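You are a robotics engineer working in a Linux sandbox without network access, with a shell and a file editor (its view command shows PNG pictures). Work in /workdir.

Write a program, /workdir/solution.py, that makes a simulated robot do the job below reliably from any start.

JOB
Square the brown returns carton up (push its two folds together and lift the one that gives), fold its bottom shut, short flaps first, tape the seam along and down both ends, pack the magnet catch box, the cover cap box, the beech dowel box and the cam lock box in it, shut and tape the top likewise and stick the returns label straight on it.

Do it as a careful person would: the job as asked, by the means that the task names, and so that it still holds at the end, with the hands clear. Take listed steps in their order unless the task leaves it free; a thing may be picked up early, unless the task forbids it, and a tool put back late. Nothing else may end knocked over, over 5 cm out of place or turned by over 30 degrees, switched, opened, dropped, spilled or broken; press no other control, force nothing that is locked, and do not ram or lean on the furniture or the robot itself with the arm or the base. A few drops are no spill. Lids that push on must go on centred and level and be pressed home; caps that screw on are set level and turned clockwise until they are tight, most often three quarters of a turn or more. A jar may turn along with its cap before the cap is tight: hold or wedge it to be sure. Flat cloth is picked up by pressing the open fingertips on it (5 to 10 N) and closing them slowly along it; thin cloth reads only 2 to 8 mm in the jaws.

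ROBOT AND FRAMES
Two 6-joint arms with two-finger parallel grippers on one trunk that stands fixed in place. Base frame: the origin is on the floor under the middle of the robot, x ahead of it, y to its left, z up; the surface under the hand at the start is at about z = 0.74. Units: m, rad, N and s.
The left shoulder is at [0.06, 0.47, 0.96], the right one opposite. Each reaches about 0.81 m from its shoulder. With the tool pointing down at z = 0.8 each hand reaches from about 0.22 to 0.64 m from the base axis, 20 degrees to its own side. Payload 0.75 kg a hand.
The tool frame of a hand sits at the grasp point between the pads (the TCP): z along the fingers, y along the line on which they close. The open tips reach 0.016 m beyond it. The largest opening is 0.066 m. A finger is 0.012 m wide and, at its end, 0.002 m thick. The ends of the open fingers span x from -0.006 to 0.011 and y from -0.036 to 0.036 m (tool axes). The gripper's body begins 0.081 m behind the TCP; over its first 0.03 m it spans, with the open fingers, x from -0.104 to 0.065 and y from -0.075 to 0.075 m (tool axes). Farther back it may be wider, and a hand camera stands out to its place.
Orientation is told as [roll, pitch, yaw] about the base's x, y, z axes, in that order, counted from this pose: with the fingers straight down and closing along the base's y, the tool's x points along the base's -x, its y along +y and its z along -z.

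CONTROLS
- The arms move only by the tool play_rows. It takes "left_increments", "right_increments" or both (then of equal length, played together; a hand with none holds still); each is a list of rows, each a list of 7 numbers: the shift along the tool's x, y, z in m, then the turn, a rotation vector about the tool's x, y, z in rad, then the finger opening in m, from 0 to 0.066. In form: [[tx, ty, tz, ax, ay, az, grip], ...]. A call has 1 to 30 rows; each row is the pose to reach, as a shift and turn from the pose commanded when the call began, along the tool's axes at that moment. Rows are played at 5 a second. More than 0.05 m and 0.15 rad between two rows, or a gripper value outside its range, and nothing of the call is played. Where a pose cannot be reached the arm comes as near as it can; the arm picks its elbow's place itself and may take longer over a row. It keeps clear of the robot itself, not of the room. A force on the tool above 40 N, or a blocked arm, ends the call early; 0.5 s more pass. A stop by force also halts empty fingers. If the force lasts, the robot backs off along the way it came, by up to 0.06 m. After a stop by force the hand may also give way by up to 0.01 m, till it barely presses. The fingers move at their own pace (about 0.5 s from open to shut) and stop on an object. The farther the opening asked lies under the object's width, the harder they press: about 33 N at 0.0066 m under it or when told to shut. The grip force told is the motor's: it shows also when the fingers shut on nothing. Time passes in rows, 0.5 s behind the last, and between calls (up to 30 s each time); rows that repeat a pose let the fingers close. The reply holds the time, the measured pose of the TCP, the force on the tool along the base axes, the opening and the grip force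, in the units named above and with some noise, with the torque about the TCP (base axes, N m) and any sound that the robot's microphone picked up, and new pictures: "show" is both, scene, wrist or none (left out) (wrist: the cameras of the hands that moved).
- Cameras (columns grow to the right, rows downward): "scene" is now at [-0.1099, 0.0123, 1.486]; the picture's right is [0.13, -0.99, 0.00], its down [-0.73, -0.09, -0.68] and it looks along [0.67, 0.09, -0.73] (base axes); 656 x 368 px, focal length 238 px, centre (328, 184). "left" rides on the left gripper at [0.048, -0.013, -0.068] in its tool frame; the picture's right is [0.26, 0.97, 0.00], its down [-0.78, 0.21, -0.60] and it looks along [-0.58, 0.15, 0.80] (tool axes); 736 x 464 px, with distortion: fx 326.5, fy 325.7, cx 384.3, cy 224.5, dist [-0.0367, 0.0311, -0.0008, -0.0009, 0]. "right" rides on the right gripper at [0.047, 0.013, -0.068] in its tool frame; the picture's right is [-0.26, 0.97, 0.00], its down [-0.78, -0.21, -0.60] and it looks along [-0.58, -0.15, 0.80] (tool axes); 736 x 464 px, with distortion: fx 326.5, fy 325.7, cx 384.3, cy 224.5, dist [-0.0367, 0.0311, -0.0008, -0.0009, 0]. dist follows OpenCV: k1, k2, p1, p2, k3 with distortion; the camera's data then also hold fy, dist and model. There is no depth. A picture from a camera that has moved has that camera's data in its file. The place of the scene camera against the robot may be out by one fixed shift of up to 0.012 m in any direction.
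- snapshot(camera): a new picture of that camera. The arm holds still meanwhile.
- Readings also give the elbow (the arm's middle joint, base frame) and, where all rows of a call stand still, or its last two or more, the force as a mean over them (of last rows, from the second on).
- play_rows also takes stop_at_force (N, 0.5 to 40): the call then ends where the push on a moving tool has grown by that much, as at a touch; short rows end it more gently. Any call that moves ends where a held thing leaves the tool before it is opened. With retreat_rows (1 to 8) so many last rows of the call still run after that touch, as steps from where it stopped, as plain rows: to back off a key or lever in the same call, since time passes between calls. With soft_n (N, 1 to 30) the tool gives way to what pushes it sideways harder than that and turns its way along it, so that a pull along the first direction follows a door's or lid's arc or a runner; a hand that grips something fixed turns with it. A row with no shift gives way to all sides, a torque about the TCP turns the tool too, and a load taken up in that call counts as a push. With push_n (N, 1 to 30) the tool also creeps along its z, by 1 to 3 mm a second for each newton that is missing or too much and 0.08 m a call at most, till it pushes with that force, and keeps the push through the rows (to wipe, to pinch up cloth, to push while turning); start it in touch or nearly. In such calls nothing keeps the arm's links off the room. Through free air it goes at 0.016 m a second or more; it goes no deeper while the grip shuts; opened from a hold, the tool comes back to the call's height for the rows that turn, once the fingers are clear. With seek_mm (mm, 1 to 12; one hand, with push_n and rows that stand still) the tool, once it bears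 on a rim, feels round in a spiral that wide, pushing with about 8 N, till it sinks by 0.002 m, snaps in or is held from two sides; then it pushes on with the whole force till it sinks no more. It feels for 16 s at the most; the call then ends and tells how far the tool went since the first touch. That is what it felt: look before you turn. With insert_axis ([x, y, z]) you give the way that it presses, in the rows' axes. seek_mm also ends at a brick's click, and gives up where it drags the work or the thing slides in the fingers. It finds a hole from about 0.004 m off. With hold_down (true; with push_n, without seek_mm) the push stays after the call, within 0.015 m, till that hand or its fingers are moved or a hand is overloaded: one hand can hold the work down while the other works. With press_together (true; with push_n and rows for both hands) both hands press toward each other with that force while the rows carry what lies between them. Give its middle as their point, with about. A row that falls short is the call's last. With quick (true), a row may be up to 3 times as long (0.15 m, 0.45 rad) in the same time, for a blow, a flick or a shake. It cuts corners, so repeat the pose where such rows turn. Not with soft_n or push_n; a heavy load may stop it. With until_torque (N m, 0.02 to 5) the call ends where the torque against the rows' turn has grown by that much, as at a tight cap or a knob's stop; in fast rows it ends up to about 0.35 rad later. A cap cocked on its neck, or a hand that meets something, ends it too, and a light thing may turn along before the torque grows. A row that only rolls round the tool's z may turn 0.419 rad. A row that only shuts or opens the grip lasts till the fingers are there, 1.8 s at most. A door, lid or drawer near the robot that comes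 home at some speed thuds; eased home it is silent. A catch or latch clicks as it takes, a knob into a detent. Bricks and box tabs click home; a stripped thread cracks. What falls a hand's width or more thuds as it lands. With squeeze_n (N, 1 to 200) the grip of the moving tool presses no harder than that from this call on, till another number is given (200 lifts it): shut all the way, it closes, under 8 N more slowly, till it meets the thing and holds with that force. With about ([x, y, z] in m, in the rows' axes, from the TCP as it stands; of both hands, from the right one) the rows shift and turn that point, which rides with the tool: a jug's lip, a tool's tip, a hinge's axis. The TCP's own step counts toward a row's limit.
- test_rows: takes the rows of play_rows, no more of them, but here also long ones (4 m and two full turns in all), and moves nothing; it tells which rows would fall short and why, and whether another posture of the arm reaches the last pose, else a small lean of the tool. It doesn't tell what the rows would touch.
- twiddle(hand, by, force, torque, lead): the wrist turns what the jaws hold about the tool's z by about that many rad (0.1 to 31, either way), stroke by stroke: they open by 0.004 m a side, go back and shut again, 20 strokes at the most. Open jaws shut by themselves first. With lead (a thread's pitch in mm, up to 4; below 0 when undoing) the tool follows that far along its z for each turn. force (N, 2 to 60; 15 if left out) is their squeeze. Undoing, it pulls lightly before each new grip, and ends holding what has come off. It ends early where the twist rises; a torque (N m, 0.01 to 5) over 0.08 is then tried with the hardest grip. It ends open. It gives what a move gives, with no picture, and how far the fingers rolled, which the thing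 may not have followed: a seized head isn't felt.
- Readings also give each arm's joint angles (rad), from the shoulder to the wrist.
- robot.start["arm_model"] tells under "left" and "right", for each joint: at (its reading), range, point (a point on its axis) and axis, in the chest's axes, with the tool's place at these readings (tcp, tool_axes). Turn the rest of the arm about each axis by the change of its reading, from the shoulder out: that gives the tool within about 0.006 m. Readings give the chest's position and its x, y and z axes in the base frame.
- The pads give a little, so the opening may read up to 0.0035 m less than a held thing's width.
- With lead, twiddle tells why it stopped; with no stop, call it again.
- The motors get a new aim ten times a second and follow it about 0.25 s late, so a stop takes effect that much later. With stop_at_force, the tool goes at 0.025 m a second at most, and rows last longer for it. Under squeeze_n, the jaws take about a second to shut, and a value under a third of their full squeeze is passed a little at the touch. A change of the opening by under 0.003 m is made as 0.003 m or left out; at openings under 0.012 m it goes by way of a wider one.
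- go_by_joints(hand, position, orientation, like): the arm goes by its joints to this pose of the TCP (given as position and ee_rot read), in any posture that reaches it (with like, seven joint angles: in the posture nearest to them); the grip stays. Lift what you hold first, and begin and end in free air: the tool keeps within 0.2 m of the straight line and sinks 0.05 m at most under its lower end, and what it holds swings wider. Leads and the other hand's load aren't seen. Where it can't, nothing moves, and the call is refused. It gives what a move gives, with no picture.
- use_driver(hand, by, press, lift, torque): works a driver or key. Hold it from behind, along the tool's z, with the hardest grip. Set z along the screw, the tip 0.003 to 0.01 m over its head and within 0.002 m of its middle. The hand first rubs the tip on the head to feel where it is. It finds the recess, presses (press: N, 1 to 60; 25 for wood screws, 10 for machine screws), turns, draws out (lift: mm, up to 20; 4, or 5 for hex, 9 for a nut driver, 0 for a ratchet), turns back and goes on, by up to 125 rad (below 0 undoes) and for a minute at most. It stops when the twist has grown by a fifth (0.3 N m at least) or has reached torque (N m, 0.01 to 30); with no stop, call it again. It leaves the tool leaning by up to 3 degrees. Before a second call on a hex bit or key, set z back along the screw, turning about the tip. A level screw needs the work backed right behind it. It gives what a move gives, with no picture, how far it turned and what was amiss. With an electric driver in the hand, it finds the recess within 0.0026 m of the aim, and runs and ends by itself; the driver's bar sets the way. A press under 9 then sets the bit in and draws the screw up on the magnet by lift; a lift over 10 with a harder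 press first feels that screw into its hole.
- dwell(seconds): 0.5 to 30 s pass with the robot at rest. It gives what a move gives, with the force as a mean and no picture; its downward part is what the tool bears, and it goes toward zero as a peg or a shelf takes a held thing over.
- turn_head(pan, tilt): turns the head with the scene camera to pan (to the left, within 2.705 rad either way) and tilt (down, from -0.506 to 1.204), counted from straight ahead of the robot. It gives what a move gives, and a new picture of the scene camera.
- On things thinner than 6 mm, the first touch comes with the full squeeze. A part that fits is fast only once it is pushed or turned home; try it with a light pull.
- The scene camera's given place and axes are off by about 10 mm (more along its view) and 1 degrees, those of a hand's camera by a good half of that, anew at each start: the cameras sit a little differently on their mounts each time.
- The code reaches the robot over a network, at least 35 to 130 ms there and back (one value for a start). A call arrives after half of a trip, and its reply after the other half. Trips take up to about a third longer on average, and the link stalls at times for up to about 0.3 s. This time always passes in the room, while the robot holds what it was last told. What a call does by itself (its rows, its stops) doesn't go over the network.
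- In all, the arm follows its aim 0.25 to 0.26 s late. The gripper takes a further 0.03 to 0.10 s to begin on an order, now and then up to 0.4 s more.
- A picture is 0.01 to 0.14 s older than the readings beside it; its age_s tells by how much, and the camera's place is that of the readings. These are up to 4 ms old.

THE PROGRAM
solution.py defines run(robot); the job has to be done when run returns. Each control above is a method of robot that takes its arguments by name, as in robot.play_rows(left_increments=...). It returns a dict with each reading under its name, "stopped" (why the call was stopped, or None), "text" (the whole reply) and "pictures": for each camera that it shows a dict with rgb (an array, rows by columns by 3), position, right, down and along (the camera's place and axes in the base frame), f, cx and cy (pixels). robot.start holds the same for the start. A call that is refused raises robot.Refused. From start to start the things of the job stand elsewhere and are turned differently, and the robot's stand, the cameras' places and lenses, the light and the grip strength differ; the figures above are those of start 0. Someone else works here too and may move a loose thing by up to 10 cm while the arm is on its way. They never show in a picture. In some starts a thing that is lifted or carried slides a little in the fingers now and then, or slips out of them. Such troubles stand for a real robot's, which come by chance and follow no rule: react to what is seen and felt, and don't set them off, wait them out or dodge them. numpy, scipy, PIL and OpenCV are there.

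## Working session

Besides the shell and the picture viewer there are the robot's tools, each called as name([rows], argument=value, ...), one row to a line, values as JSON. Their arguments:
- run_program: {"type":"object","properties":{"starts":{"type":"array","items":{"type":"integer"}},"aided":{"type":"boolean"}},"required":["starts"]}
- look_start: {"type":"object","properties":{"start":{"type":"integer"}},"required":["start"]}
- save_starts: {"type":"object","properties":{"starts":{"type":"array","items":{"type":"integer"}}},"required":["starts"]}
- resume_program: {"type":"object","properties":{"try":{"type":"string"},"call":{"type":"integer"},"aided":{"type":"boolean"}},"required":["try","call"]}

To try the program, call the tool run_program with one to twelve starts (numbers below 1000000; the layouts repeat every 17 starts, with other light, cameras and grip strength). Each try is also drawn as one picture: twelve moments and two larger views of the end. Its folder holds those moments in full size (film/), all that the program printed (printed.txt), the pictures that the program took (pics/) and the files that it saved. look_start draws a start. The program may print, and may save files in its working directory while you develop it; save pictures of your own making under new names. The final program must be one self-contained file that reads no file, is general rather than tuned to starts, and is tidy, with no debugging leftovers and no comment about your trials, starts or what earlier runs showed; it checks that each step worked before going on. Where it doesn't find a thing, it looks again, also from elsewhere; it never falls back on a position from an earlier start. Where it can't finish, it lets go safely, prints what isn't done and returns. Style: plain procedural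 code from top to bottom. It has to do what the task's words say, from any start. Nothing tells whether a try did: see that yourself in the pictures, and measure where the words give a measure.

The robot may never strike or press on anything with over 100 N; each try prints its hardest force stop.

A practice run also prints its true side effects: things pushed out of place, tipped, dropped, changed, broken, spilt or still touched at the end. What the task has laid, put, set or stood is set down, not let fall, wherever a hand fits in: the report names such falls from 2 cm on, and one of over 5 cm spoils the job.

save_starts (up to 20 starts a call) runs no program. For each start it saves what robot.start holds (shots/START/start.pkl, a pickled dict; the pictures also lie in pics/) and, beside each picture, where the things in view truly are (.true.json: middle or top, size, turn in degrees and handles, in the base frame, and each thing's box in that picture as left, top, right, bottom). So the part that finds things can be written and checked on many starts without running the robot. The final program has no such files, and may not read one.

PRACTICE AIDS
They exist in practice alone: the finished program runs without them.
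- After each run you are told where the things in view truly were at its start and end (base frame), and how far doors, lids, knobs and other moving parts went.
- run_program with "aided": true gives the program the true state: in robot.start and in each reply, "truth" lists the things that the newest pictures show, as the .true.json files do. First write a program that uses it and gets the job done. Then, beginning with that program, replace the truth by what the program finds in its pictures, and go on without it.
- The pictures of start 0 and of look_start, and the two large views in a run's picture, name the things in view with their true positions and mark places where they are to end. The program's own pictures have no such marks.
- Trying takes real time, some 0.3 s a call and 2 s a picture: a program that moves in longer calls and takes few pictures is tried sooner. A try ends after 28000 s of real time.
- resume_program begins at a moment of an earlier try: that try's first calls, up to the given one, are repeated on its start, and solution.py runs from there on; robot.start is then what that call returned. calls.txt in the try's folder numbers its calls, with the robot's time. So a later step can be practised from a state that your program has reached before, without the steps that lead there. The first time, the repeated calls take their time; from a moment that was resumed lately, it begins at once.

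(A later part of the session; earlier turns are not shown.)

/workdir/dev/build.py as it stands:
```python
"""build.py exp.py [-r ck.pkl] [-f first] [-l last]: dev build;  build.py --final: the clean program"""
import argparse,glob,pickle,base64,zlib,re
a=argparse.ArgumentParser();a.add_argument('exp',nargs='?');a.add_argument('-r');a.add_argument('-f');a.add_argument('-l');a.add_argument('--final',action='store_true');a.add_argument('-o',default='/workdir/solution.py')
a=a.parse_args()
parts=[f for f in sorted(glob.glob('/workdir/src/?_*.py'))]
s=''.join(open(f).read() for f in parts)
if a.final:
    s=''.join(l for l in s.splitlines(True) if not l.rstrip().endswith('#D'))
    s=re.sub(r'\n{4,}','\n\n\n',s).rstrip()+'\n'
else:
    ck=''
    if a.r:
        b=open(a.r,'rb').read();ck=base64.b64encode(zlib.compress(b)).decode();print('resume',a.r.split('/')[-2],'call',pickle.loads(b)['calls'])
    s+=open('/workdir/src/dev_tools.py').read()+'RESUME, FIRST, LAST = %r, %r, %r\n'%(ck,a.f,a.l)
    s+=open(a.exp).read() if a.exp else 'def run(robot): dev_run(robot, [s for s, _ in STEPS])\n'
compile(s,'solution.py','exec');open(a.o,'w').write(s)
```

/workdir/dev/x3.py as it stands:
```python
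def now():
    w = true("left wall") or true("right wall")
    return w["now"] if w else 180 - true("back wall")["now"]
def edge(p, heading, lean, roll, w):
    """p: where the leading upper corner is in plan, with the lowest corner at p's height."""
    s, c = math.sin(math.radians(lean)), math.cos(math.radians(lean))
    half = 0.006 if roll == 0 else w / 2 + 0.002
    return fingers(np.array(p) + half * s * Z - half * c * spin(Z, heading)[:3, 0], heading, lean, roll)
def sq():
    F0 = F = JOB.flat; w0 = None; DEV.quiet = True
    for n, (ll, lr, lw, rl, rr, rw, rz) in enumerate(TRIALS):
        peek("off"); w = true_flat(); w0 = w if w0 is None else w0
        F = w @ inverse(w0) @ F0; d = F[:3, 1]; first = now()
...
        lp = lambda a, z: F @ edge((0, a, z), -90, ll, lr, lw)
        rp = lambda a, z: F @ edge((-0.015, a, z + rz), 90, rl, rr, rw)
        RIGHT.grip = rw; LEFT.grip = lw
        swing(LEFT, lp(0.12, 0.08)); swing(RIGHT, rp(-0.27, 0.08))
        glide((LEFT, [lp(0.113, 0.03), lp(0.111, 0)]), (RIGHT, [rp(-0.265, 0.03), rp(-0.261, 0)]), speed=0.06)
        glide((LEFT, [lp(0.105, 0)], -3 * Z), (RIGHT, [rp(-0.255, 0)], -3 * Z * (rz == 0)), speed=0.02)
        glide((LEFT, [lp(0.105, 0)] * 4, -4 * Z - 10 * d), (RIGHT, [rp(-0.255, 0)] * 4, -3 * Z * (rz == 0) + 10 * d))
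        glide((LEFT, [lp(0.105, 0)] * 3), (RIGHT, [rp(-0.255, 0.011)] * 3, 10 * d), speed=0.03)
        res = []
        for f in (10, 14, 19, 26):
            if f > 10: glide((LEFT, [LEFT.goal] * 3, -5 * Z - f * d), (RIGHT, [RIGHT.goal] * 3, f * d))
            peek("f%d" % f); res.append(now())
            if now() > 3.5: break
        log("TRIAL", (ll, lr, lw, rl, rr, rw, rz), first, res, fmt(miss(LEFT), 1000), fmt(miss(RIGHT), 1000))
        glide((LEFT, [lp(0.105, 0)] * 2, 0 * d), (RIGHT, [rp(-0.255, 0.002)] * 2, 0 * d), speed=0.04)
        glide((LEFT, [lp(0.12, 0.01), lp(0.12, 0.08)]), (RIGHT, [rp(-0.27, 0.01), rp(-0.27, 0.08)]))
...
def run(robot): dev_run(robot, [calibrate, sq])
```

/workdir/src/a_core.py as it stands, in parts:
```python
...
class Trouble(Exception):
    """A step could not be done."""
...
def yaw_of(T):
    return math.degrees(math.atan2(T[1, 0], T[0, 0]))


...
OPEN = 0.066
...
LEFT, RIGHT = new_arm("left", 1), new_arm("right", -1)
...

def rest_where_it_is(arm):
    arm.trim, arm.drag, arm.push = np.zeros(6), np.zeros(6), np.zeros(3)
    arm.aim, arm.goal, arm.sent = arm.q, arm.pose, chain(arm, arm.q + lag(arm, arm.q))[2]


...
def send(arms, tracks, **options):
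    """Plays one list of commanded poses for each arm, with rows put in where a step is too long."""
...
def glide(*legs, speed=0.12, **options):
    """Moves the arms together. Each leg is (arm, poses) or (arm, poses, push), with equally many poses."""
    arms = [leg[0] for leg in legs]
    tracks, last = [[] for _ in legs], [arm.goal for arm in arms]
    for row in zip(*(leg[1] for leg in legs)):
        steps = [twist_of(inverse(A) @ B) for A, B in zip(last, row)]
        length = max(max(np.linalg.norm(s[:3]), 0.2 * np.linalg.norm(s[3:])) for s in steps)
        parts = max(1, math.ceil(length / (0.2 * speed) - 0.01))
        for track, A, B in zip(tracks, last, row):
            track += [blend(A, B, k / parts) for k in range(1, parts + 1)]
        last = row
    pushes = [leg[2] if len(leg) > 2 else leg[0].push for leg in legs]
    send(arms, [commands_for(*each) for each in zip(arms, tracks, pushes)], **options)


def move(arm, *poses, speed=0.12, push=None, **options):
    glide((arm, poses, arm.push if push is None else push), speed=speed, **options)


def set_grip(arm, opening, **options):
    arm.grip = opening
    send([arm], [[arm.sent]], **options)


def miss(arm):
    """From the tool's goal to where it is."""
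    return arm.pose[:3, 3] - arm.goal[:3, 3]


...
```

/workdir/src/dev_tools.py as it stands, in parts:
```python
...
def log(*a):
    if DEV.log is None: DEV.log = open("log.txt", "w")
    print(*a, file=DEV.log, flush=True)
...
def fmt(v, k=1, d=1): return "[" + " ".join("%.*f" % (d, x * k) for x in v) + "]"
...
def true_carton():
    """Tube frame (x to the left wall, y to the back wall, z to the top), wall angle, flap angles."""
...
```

```bash
cd /workdir; dev/lg 017 | grep -B3 -E 'TRIAL|!!|Error' | grep -v '^--' | sed 's/ q\[.*//' | cut -c1-100
```

```text
    58 l p[0.407 0.113 0.745] e[0.4 -4.1 2.9] r[0.1 -0.5 -1.0] f[1 26 10] w66.0
    58 r p[0.389 -0.249 0.756] e[-3.7 4.5 2.0] r[-0.1 0.6 0.9] f[2 -21 -5] w15.0
  v004s_f27 t=71 K[0.408 -0.069 0.750] x[0.02 1.00 0.00] z[1.00 -0.02 0.01] phi=4.4 
TRIAL (25, 0, 0.066, 30, 0, 0.015) 2.0 [2.0, 4.2, 4.4]
    72 l p[0.393 0.090 0.749] e[-15.1 -27.2 6.3] r[-0.9 -0.4 -2.7] f[-5 6 2] w66.0
    72 r p[0.378 -0.229 0.763] e[-13.1 23.0 8.0] r[1.8 0.4 3.6] f[-1 0 -4] w15.0
  v008s_f27 t=84 K[0.410 -0.088 0.746] x[0.05 1.00 -0.00] z[1.00 -0.05 -0.00] phi=2.0 
TRIAL (25, 0, 0.066, 40, 0, 0.015) 2.0 [2.0, 2.0, 2.0]
    86 l p[0.401 0.084 0.747] e[-4.6 -11.4 3.6] r[-0.4 -0.5 -1.4] f[-6 21 7] w65.8
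    86 r p[0.379 -0.250 0.763] e[-11.6 23.4 7.9] r[1.7 0.3 3.3] f[4 1 -4] w15.0
  v012s_f27 t=97 K[0.402 -0.097 0.746] x[0.01 1.00 -0.00] z[1.00 -0.01 -0.00] phi=2.0 
TRIAL (30, 0, 0.066, 40, 0, 0.015) 2.0 [2.0, 2.0, 2.0]
    100 l p[0.394 0.079 0.745] e[-5.3 -10.0 2.4] r[-0.3 0.3 -0.1] f[-10 24 3] w65.4
    100 r p[0.376 -0.258 0.762] e[-14.0 23.3 6.6] r[1.5 0.8 3.5] f[1 1 -6] w15.0
  v016s_f27 t=110 K[0.402 -0.104 0.746] x[-0.02 1.00 0.00] z[1.00 0.02 -0.00] phi=2.0 
TRIAL (22, 0, 0.066, 40, 0, 0.015) 2.0 [2.0, 2.0, 2.0]
    107 r p[0.412 -0.301 0.762] e[10.0 -1.2 17.8] r[0.7 -4.0 1.5] f[-19 -8 29] w15.0
    108 l p[0.371 0.080 0.744] e[-1.2 5.3 1.4] r[0.1 0.0 -0.7] f[-1 2 6] w66.0
    108 r p[0.413 -0.300 0.761] e[11.7 -6.3 17.1] r[0.4 -4.5 1.5] f[-3 -1 6] w15.0
    !! stopped in row 2 (right hand): the force on the tool passed its limit at 41 N (the readings a
    109 l p[0.373 0.071 0.745] e[0.8 -3.7 2.5] r[-0.6 -0.5 -0.2] f[0 1 3] w66.0
    109 r p[0.416 -0.298 0.763] e[14.1 -3.7 18.8] r[1.2 -4.1 -0.3] f[-2 -1 5] w15.0
    !! stopped in row 4 (right hand): the force on the tool passed its limit at 40 N (the readings a
    114 l p[0.365 0.064 0.746] e[-7.4 -10.9 3.2] r[-0.5 -0.0 -0.4] f[-5 13 3] w65.8
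    114 r p[0.403 -0.282 0.767] e[1.7 12.2 11.5] r[1.8 -1.3 1.1] f[8 -15 20] w15.0
  v020s_f27 t=124 K[0.379 -0.123 0.747] x[-0.23 0.97 0.01] z[0.97 0.23 0.01] phi=2.0 
TRIAL (25, 0, 0.066, 45, 0, 0.015) 2.0 [2.0, 2.0, 2.0]
    128 l p[0.328 0.039 0.747] e[-5.8 -16.4 5.7] r[-1.0 -0.6 -1.8] f[-6 10 1] w0.0
    128 r p[0.387 -0.279 0.762] e[-15.9 25.6 6.9] r[1.2 0.9 3.8] f[1 0 -1] w15.0
  v024s_f27 t=138 K[0.377 -0.136 0.748] x[-0.24 0.97 0.02] z[0.97 0.24 0.01] phi=2.0 
TRIAL (30, -90, 0, 40, 0, 0.015) 2.0 [2.0, 2.0, 2.0]
    134 r p[0.465 -0.282 0.826] e[0.6 -0.3 1.9] r[-0.1 -0.5 0.0] f[-7 -1 2] w15.0
    135 l p[0.324 0.082 0.774] e[-2.7 2.1 33.2] r[0.1 0.3 -0.6] f[4 -6 -6] w0.0
    135 r p[0.464 -0.280 0.810] e[3.5 -6.5 65.9] r[1.2 -1.4 1.3] f[-7 -4 6] w13.6
    !! stopped in row 6 (right hand): the force on the tool passed its limit at 52 N (the readings a
    136 l p[0.325 0.081 0.768] e[-4.1 6.6 26.7] r[0.1 -0.3 -0.7] f[0 -0 -0] w0.0
    136 r p[0.464 -0.280 0.810] e[5.4 -11.9 66.1] r[1.8 -2.0 1.4] f[-6 -3 3] w14.0
    !! stopped in row 7 (right hand): the force on the tool passed its limit at 43 N (the readings a
    137 l p[0.325 0.078 0.755] e[-4.3 3.7 14.2] r[0.1 0.1 -0.7] f[4 -5 -7] w0.0
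    137 r p[0.465 -0.280 0.810] e[5.9 -12.0 65.5] r[2.3 -2.5 1.9] f[-8 -3 6] w13.6
    !! stopped in row 3 (right hand): the force on the tool passed its limit at 55 N (the readings a
    138 l p[0.326 0.078 0.757] e[-2.8 3.3 15.7] r[-0.2 -0.6 -0.6] f[-0 -0 -0] w0.0
    138 r p[0.464 -0.280 0.810] e[5.6 -12.2 54.5] r[2.6 -2.2 1.3] f[-6 -1 3] w14.0
    !! stopped in row 5 (right hand): the force on the tool passed its limit at 50 N (the readings a
    142 l p[0.328 0.056 0.771] e[2.0 -20.6 13.1] r[-3.1 -1.1 -1.0] f[0 2 -3] w0.0
    142 r p[0.444 -0.246 0.811] e[-19.5 34.1 1.0] r[1.4 1.3 3.6] f[0 -1 1] w15.0
  v028s_f27 t=153 K[0.404 -0.095 0.746] x[-0.40 0.92 -0.00] z[0.92 0.40 -0.00] phi=2.0 
TRIAL (38, -90, 0, 40, 0, 0.015) 2.0 [2.0, 2.0, 2.0]
    144 l p[0.331 0.060 0.759] e[2.1 -14.4 16.8] r[-2.7 -1.1 -0.9] f[-1 -0 -1] w0.0
    144 r p[0.449 -0.245 0.790] e[-9.4 22.7 43.9] r[3.0 0.2 2.5] f[-0 0 6] w15.0
    !! stopped in row 8 (right hand): the force on the tool passed its limit at 44 N (the readings a
    145 l p[0.328 0.079 0.754] e[4.3 -8.8 -67.0] r[-0.8 -0.9 -0.1] f[-3 5 4] w0.0
    145 r p[0.454 -0.246 0.790] e[-9.9 35.9 -33.8] r[2.5 0.2 1.9] f[5 0 5] w15.0
    !! stopped in row 4 (right hand): the force on the tool passed its limit at 58 N (the readings a
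    148 r p[0.468 -0.283 0.821] e[-0.2 -0.2 -1.5] r[-0.0 -0.0 0.0] f[0 1 -5] w15.0
    149 l p[0.324 0.081 0.775] e[-2.1 3.0 33.7] r[0.3 0.1 -0.4] f[5 -4 -6] w0.0
    149 r p[0.468 -0.280 0.808] e[3.2 -5.9 64.9] r[1.0 -1.2 0.8] f[-7 -3 4] w14.0
    !! stopped in row 6 (right hand): the force on the tool passed its limit at 50 N (the readings a
    150 l p[0.324 0.080 0.768] e[-4.6 7.7 27.3] r[0.1 0.2 -0.5] f[1 0 -1] w0.0
    150 r p[0.468 -0.280 0.808] e[5.2 -11.0 64.5] r[1.4 -1.6 0.9] f[-5 -2 3] w14.0
    !! stopped in row 7 (right hand): the force on the tool passed its limit at 44 N (the readings a
    151 l p[0.325 0.077 0.757] e[-2.9 4.5 15.7] r[0.1 0.2 -1.2] f[4 -5 -6] w0.0
    151 r p[0.469 -0.279 0.808] e[6.8 -10.1 64.4] r[1.8 -2.3 1.1] f[-3 -1 6] w14.0
    !! stopped in row 3 (right hand): the force on the tool passed its limit at 65 N (the readings a
    152 l p[0.325 0.076 0.756] e[-3.1 3.1 14.6] r[0.2 -0.4 -0.8] f[-0 -0 -0] w0.0
    152 r p[0.469 -0.279 0.808] e[6.9 -10.1 53.8] r[1.9 -2.1 0.4] f[-6 -1 3] w14.0
    !! stopped in row 6 (right hand): the force on the tool passed its limit at 51 N (the readings a
    156 l p[0.331 0.060 0.767] e[5.8 -15.4 10.9] r[-1.9 -1.5 -0.2] f[-1 0 -2] w0.0
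    156 r p[0.449 -0.243 0.810] e[-19.3 35.5 1.7] r[1.4 1.3 3.6] f[0 0 1] w15.0
  v032s_f27 t=170 K[0.404 -0.095 0.746] x[-0.40 0.92 0.00] z[0.92 0.40 -0.00] phi=2.0 
TRIAL (30, -90, 0, 30, 0, 0.015) 2.0 [2.0, 2.0, 2.0]
    158 l p[0.333 0.064 0.754] e[4.5 -8.4 13.2] r[-1.3 -1.4 -0.4] f[0 -0 -1] w0.0
    158 r p[0.452 -0.248 0.779] e[-9.6 21.2 33.7] r[2.4 -0.1 2.6] f[-2 -0 2] w14.8
    !! stopped in row 8 (right hand): the force on the tool passed its limit at 42 N (the readings a
    159 l p[0.322 0.083 0.755] e[-0.1 -3.4 -66.2] r[0.2 -0.2 -0.3] f[-2 4 4] w0.0
    159 r p[0.454 -0.251 0.779] e[-14.2 32.0 -44.3] r[2.3 -0.4 3.7] f[-2 -1 1] w15.0
    !! stopped in row 4 (right hand): the force on the tool passed its limit at 40 N (the readings a
    162 r p[0.470 -0.287 0.823] e[0.4 -1.3 -1.2] r[-0.2 0.1 -0.0] f[1 0 -5] w12.0
    163 l p[0.324 0.083 0.767] e[-1.9 4.5 26.2] r[1.0 0.3 0.1] f[2 -3 -5] w0.0
    163 r p[0.470 -0.279 0.805] e[3.8 -2.0 60.3] r[1.3 -1.0 -0.1] f[-6 -1 5] w14.2
    !! stopped in row 7 (right hand): the force on the tool passed its limit at 57 N (the readings a
    164 l p[0.326 0.078 0.765] e[-2.0 5.4 24.4] r[0.1 -0.2 -0.2] f[2 -2 -1] w0.0
    164 r p[0.469 -0.278 0.805] e[5.7 -6.5 60.4] r[1.7 -0.9 -0.4] f[-5 -0 3] w14.4
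    !! stopped in row 7 (right hand): the force on the tool passed its limit at 51 N (the readings a
    165 l p[0.326 0.076 0.752] e[-2.3 3.8 11.1] r[0.2 -0.1 -0.8] f[3 -5 -7] w0.0
    165 r p[0.469 -0.278 0.804] e[5.8 -6.7 59.8] r[1.7 -1.0 -0.5] f[-5 -1 4] w14.4
    !! stopped in row 3 (right hand): the force on the tool passed its limit at 49 N (the readings a
    166 l p[0.328 0.074 0.754] e[-0.5 1.1 12.9] r[-0.6 -0.8 -0.4] f[1 -0 0] w0.0
    166 r p[0.470 -0.278 0.805] e[6.6 -6.7 49.7] r[2.0 -1.4 -0.9] f[-4 -0 3] w14.4
    !! stopped in row 5 (right hand): the force on the tool passed its limit at 48 N (the readings a
    170 l p[0.332 0.061 0.762] e[3.5 -12.7 8.0] r[-1.2 -0.9 -0.2] f[-1 -0 -2] w0.0
    170 r p[0.447 -0.244 0.806] e[-22.1 34.0 0.6] r[1.3 1.9 3.7] f[0 -0 0] w15.0
  v036s_f27 t=185 K[0.404 -0.095 0.746] x[-0.40 0.92 0.00] z[0.92 0.40 -0.00] phi=2.0 
TRIAL (30, -90, 0, 30, 90, 0.014) 2.0 [2.0, 2.0, 2.0]
    172 l p[0.331 0.064 0.749] e[2.5 -8.4 7.5] r[-1.0 -0.9 -0.1] f[2 -2 0] w0.0
    172 r p[0.457 -0.245 0.782] e[-6.6 26.4 34.8] r[2.2 -0.2 0.6] f[-1 1 5] w14.0
    !! stopped in row 8 (right hand): the force on the tool passed its limit at 40 N (the readings a
    173 l p[0.324 0.080 0.753] e[1.8 -5.8 -67.8] r[-0.5 -0.3 -0.3] f[-3 4 5] w0.0
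    173 r p[0.459 -0.245 0.781] e[-10.3 39.6 -43.5] r[2.4 -0.6 2.5] f[-1 1 4] w14.4
    !! stopped in row 4 (right hand): the force on the tool passed its limit at 41 N (the readings a
    176 r p[0.469 -0.281 0.824] e[0.7 0.4 -0.6] r[-0.1 0.0 0.3] f[-0 0 -4] w11.6
    177 l p[0.322 0.082 0.774] e[-1.9 1.5 32.9] r[0.0 -0.0 -0.4] f[4 -6 -6] w0.0
    177 r p[0.467 -0.279 0.806] e[2.8 -6.1 61.5] r[0.9 -0.4 -0.1] f[-5 -0 5] w11.8
    !! stopped in row 6 (right hand): the force on the tool passed its limit at 56 N (the readings a
    178 l p[0.322 0.081 0.769] e[-4.6 6.5 27.6] r[-0.0 -0.4 -0.6] f[-1 1 -1] w0.0
    178 r p[0.467 -0.278 0.806] e[4.9 -10.9 61.2] r[1.2 -0.5 -0.2] f[-5 -1 7] w12.6
    !! stopped in row 6 (right hand): the force on the tool passed its limit at 49 N (the readings a
    179 l p[0.323 0.079 0.755] e[-2.9 3.9 13.9] r[0.2 -0.1 -0.6] f[4 -6 -5] w0.0
    179 r p[0.467 -0.278 0.807] e[5.0 -10.5 61.8] r[1.3 -0.6 -0.3] f[-5 -0 6] w13.8
    !! stopped in row 3 (right hand): the force on the tool passed its limit at 48 N (the readings a
    180 l p[0.325 0.078 0.756] e[-1.4 3.5 14.8] r[-0.1 -0.8 -0.6] f[-2 -0 0] w0.0
    180 r p[0.468 -0.277 0.806] e[5.7 -9.8 50.3] r[1.5 -0.9 -0.5] f[-5 -0 5] w11.4
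    !! stopped in row 5 (right hand): the force on the tool passed its limit at 53 N (the readings a
    184 l p[0.328 0.058 0.769] e[2.9 -19.6 12.8] r[-3.4 -0.9 -1.0] f[-1 2 -3] w0.0
    184 r p[0.449 -0.243 0.810] e[-18.0 34.1 3.1] r[1.2 1.2 3.6] f[2 0 2] w11.2
  v040s_f27 t=200 K[0.403 -0.092 0.746] x[-0.40 0.92 -0.00] z[0.92 0.40 -0.00] phi=2.0 
TRIAL (38, -90, 0, 35, 90, 0.012) 2.0 [2.0, 2.0, 2.0]
    186 l p[0.328 0.062 0.755] e[1.6 -12.5 13.0] r[-2.3 -0.8 -0.5] f[-1 0 -2] w0.0
    186 r p[0.458 -0.243 0.791] e[-4.1 24.3 44.3] r[1.9 -0.3 0.6] f[-4 -0 5] w11.2
    !! stopped in row 8 (right hand): the force on the tool passed its limit at 40 N (the readings a
    187 l p[0.323 0.083 0.755] e[2.6 -5.2 -66.7] r[-0.5 -0.3 0.2] f[-2 4 5] w0.0
    187 r p[0.464 -0.247 0.791] e[-4.2 34.2 -34.2] r[2.1 -1.0 0.8] f[4 0 4] w12.6
    !! stopped in row 4 (right hand): the force on the tool passed its limit at 43 N (the readings a
    190 r p[0.469 -0.283 0.824] e[0.9 -0.1 -0.9] r[0.1 0.0 -0.2] f[8 1 -4] w9.6
    191 l p[0.320 0.088 0.775] e[-2.6 3.6 32.3] r[0.7 0.3 -0.1] f[3 -3 -6] w66.0
    191 r p[0.467 -0.279 0.804] e[2.4 -4.7 59.3] r[0.8 -0.3 0.2] f[-4 0 6] w13.0
    !! stopped in row 6 (right hand): the force on the tool passed its limit at 52 N (the readings a
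    192 l p[0.321 0.086 0.768] e[-4.0 7.2 25.5] r[0.1 -0.1 -0.2] f[1 -2 -2] w66.0
    192 r p[0.467 -0.279 0.804] e[4.9 -9.9 59.1] r[1.2 -0.6 -0.0] f[-4 -1 4] w13.0
    !! stopped in row 7 (right hand): the force on the tool passed its limit at 50 N (the readings a
    193 l p[0.322 0.081 0.757] e[-3.1 3.1 14.2] r[-0.0 -0.0 -0.3] f[4 -5 -6] w66.0
    193 r p[0.467 -0.278 0.804] e[5.0 -9.8 59.2] r[1.2 -0.7 -0.2] f[-3 -0 6] w12.8
    !! stopped in row 3 (right hand): the force on the tool passed its limit at 58 N (the readings a
    194 l p[0.323 0.081 0.757] e[-1.5 2.7 14.8] r[-0.1 -0.2 -0.0] f[2 -3 -1] w66.0
    194 r p[0.467 -0.278 0.803] e[4.8 -9.8 47.7] r[1.2 -0.7 -0.5] f[-4 0 4] w13.2
    !! stopped in row 5 (right hand): the force on the tool passed its limit at 47 N (the readings a
    198 l p[0.331 0.065 0.770] e[7.2 -15.8 12.1] r[-2.3 -2.2 -0.1] f[-0 1 -3] w66.0
    198 r p[0.448 -0.244 0.807] e[-18.8 34.7 3.2] r[1.4 1.3 3.5] f[3 1 1] w13.6
  v044s_f27 t=217 K[0.403 -0.092 0.746] x[-0.40 0.92 -0.00] z[0.92 0.40 -0.00] phi=2.0 
TRIAL (25, 0, 0.066, 30, 90, 0.014) 2.0 [2.0, 2.0, 2.0]
    200 l p[0.329 0.072 0.749] e[3.7 -6.2 5.9] r[-1.0 -1.0 -0.3] f[3 -3 -1] w66.0
    200 r p[0.464 -0.244 0.779] e[1.4 24.1 32.4] r[1.5 -0.8 -0.6] f[-2 -2 2] w13.6
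    !! stopped in row 9 (right hand): the force on the tool passed its limit at 41 N (the readings a
    204 r p[0.469 -0.284 0.824] e[-0.5 0.8 -1.4] r[-0.2 0.1 0.1] f[2 0 -5] w13.6
    205 l p[0.319 0.086 0.748] e[-3.1 2.1 5.7] r[0.7 0.5 -0.1] f[2 -3 -6] w66.0
    205 r p[0.476 -0.266 0.795] e[10.2 9.5 49.8] r[2.5 -3.1 0.2] f[-3 3 4] w16.8
    !! stopped in row 8 (right hand): the force on the tool passed its limit at 43 N (the readings a
    206 l p[0.322 0.081 0.749] e[-2.8 2.6 6.3] r[-0.3 -0.1 -0.3] f[2 -1 -2] w66.0
    206 r p[0.476 -0.265 0.794] e[12.5 5.4 48.7] r[2.4 -3.6 0.0] f[-3 1 5] w16.8
    !! stopped in row 9 (right hand): the force on the tool passed its limit at 45 N (the readings a
    207 l p[0.328 0.075 0.745] e[2.4 -2.9 2.4] r[-0.5 -0.3 0.1] f[1 -2 -1] w66.0
    207 r p[0.474 -0.258 0.786] e[10.1 12.0 40.9] r[2.3 -4.0 1.3] f[-6 -0 5] w16.8
    !! stopped in row 5 (right hand): the force on the tool passed its limit at 40 N (the readings a
    212 l p[0.330 0.066 0.751] e[4.6 -11.6 8.2] r[-1.8 -1.6 -0.1] f[-1 1 -2] w66.0
    212 r p[0.468 -0.253 0.777] e[4.5 17.3 21.0] r[1.2 -3.0 1.8] f[12 -12 33] w17.2
  v048s_f27 t=234 K[0.404 -0.095 0.746] x[-0.40 0.92 -0.00] z[0.92 0.40 -0.00] phi=2.0 
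TRIAL (25, 0, 0.066, 30, 90, 0.018) 2.0 [2.0, 2.0, 2.0]
    214 l p[0.326 0.077 0.745] e[0.6 -0.6 2.0] r[-0.3 0.3 0.3] f[-3 4 8] w65.8
    214 r p[0.470 -0.252 0.778] e[6.5 18.2 30.4] r[1.4 -2.3 0.5] f[-4 0 3] w17.2
    !! stopped in row 3 (right hand): the force on the tool passed its limit at 40 N (the readings a
```

```bash
cd /workdir
python3 - <<'E'
s=open('/workdir/src/a_core.py').read()
s=s.replace('''                rest_where_it_is(arm)
            return reply["stopped"]
    return None
''','''                rest_where_it_is(arm)
            raise Trouble(reply["stopped"])
''').replace("    return send(arms, [commands_for","    send(arms, [commands_for").replace("    return glide((arm, poses","    glide((arm, poses").replace("    return send([arm], [[arm.sent]]","    send([arm], [[arm.sent]]")
open('/workdir/src/a_core.py','w').write(s)
s=open('/workdir/dev/x3.py').read()
s=s.replace("(ll, lr, lw, rl, rr, rw) in enumerate","(ll, lr, lw, rl, rr, rw, rz) in enumerate").replace("edge((-0.015, a, z), 90","edge((-0.015, a, z + rz), 90")
s=s.replace("first = now()\n","first = now()\n        if np.linalg.norm(F[:3, 3] - F0[:3, 3]) > 0.02 or abs(yaw_of(F) - yaw_of(F0)) > 6: log('TRIAL drifted'); return\n")
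s=s.replace("(RIGHT, [rp(-0.255, 0)], -3 * Z)","(RIGHT, [rp(-0.255, 0)], -3 * Z * (rz == 0))").replace("-3 * Z + 12 * d","-3 * Z * (rz == 0) + 10 * d").replace("-4 * Z - 12 * d","-4 * Z - 10 * d").replace("* 3, 12 * d)","* 3, 10 * d)")
s=s.replace("(12, 19, 27)","(10, 14, 19, 26)").replace("f > 12","f > 10").replace("now() > 4.5","now() > 3.5").replace("rl, rr, rw), first, res)","rl, rr, rw, rz), first, res, fmt(miss(LEFT), 1000), fmt(miss(RIGHT), 1000))")
a=s.index("TRIALS =");b=s.index("def run")
s=s[:a]+'''TRIALS = [(25, 0, OPEN, 30, 0, 0.015, 0), (28, 0, OPEN, 30, 0, 0.015, 0), (22, 0, OPEN, 30, 0, 0.015, 0), (25, 0, OPEN, 30, 0, 0.015, 0.003), (25, 0, OPEN, 25, 0, 0.015, 0.003),
          (25, 0, OPEN, 25, 0, 0.015, 0), (30, -90, 0, 30, 0, 0.015, 0), (30, -90, 0, 30, 0, 0.015, 0.003), (25, 0, OPEN, 28, 90, 0.016, 0), (36, -90, 0, 30, 0, 0.015, 0.002)]
'''+s[b:]
open('/workdir/dev/x3.py','w').write(s)
E
python3 dev/build.py dev/x3.py -r runs/011_start3/ck_sq.pkl
```

```text
resume 011_start3 call 47
```

resume_program(try="011_start3", call=47, aided=true)

```text
start 3: the program ran to its end; ended at 126 s after 71 calls; force stops 0; side effects: none; picture: runs/018_start3/film.png
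truly, at the start (base frame, m): brown returns carton middle [0.41, 0.005, 0.742], turned -90.0 degrees; magnet catch box middle [0.447, 0.315, 0.767], turned 159.0 degrees; brown returns carton inside top [0.365, 0.005, 0.818], turned -90.0 degrees; cover cap box middle [0.35, 0.353, 0.767], turned 159.0 degrees; beech dowel box middle [0.412, 0.225, 0.767], turned 159.0 degrees; cam lock box middle [0.315, 0.263, 0.767], turned 159.0 degrees; returns label middle [0.514, -0.335, 0.815], turned -90.0 degrees; returns board middle [0.381, 0.289, 0.744], turned 159.0 degrees; brown returns carton back bottom flap middle [0.321, -0.145, 0.751], turned to 0.0 degrees (shut 90.0, open 0.0); brown returns carton front bottom flap middle [0.321, 0.005, 0.742], turned to 0.0 degrees (shut 90.0, open 0.0); brown returns carton back wall middle [0.41, -0.145, 0.751], turned to 178.0 degrees (shut 90.0, open 0.0); brown returns carton left bottom flap middle [0.325, 0.035, 0.748], turned to 0.0 degrees (shut 90.0, open 0.0); brown returns carton left wall middle [0.41, 0.035, 0.748], turned to 2.0 degrees (shut 90.0, open 0.0); brown returns carton back top flap middle [0.499, -0.145, 0.751], turned to 0.0 degrees (shut 90.0, open 0.0); brown returns carton front top flap middle [0.499, 0.005, 0.742], turned to 0.0 degrees (shut 90.0, open 0.0); brown returns carton left top flap middle [0.495, 0.035, 0.748], turned to 0.0 degrees (shut 90.0, open 0.0)
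truly, at the end (base frame, m): brown returns carton middle [0.379, -0.03, 0.742], turned -86.0 degrees; magnet catch box middle [0.447, 0.315, 0.767], turned 159.0 degrees; brown returns carton inside top [0.335, -0.033, 0.818], turned -86.0 degrees; cover cap box middle [0.35, 0.353, 0.767], turned 159.0 degrees; beech dowel box middle [0.412, 0.225, 0.767], turned 159.0 degrees; cam lock box middle [0.315, 0.263, 0.767], turned 159.0 degrees; returns label middle [0.514, -0.335, 0.815], turned -90.0 degrees; brown returns carton right wall middle [0.391, -0.21, 0.744], turned to 2.0 degrees (shut 90.0, open 0.0); brown returns carton back wall middle [0.389, -0.179, 0.751], turned to 178.0 degrees (shut 90.0, open 0.0); brown returns carton right top flap middle [0.476, -0.204, 0.744], turned to 0.0 degrees (shut 90.0, open 0.0); brown returns carton back bottom flap middle [0.301, -0.185, 0.751], turned to 0.0 degrees (shut 90.0, open 0.0); brown returns carton back top flap middle [0.478, -0.173, 0.751], turned to -0.0 degrees (shut 90.0, open 0.0); brown returns carton left top flap middle [0.462, 0.006, 0.748], turned to 0.0 degrees (shut 90.0, open 0.0); brown returns carton left wall middle [0.377, 0.0, 0.748], turned to 2.0 degrees (shut 90.0, open 0.0); returns board middle [0.381, 0.289, 0.744], turned 159.0 degrees; label feeder middle [0.54, -0.335, 0.777], turned -90.0 degrees
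truly, parts that move: brown returns carton back bottom flap turns from 90 (shut) to 0 (open) degrees: 0 at the start, 0 to 0 on the way, 0 at the end; brown returns carton front bottom flap turns from 90 (shut) to 0 (open) degrees: 0 at the start, 0 to 0.4 on the way, 0.4 at the end; brown returns carton back wall turns from 90 (shut) to 0 (open) degrees: 178 at the start, 174.5 to 178 on the way, 178 at the end; brown returns carton left bottom flap turns from 90 (shut) to 0 (open) degrees: 0 at the start, 0 to 0 on the way, 0 at the end; brown returns carton left wall turns from 90 (shut) to 0 (open) degrees: 2 at the start, 2 to 5.5 on the way, 2 at the end; brown returns carton back top flap turns from 90 (shut) to 0 (open) degrees: 0 at the start, 0 to 0 on the way, -0 at the end; brown returns carton front top flap turns from 90 (shut) to 0 (open) degrees: 0 at the start, 0 to 0.1 on the way, 0.1 at the end; brown returns carton left top flap turns from 90 (shut) to 0 (open) degrees: 0 at the start, 0 to 0 on the way, 0 at the end
```

```bash
cd /workdir; ls runs | tail -1; dev/lg 018 | grep -E 'TRIAL|!!|Error|Trouble' | head -20
```

```text
018_start3
TRIAL (25, 0, 0.066, 30, 0, 0.015, 0) 2.0 [2.0, 3.8] [0.8 -4.7 3.2] [-3.1 3.4 0.8]
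TRIAL (28, 0, 0.066, 30, 0, 0.015, 0) 2.0 [2.0, 2.0, 4.4] [1.8 -4.1 2.9] [-4.8 4.0 1.8]
TRIAL (22, 0, 0.066, 30, 0, 0.015, 0) 2.0 [2.0, 2.5, 4.0] [-0.1 -3.1 2.5] [-5.3 5.2 0.7]
TRIAL (25, 0, 0.066, 30, 0, 0.015, 0.003) 2.0 [2.1, 2.2, 5.5] [-0.7 -3.6 2.3] [-3.0 4.9 1.4]
TRIAL (25, 0, 0.066, 25, 0, 0.015, 0.003) 2.0 [2.0, 2.0, 2.0, 2.0] [-15.0 -25.8 4.4] [-6.2 23.1 10.4]
TRIAL drifted
```

```bash
cd /workdir; ls; ls src dev; wc -l src/*.py dev/*.py
```

```text
dev
pics
runs
shots
solution.py
src
start0
dev:
build.py
camerr.py
ctl.py
e1.py
e2.py
e3.py
e4.py
e5.py
e6.py
err2.py
err3.py
errmodel.py
geo.py
kin.py
kp.py
lay.py
lg
lib.py
lib0.py
m0.png
m1.png
m2.png
mont.py
pnp.py
pnp_0.pkl
pnp_3.pkl
t_cal.py
v.png
v2.png
x1.py
x2.py
x3.py

src:
a_core.py
b_see.py
dev_tools.py
  326 src/a_core.py
  249 src/b_see.py
   95 src/dev_tools.py
   16 dev/build.py
   27 dev/camerr.py
   29 dev/ctl.py
   24 dev/e1.py
   36 dev/e2.py
   28 dev/e3.py
   25 dev/e4.py
   33 dev/e5.py
   17 dev/e6.py
   29 dev/err2.py
   41 dev/err3.py
   48 dev/errmodel.py
   26 dev/geo.py
   17 dev/kin.py
   29 dev/kp.py
   29 dev/lay.py
   11 dev/lib.py
  170 dev/lib0.py
   22 dev/mont.py
   59 dev/pnp.py
   16 dev/t_cal.py
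    6 dev/x1.py
   35 dev/x2.py
   33 dev/x3.py
 1476 total
```

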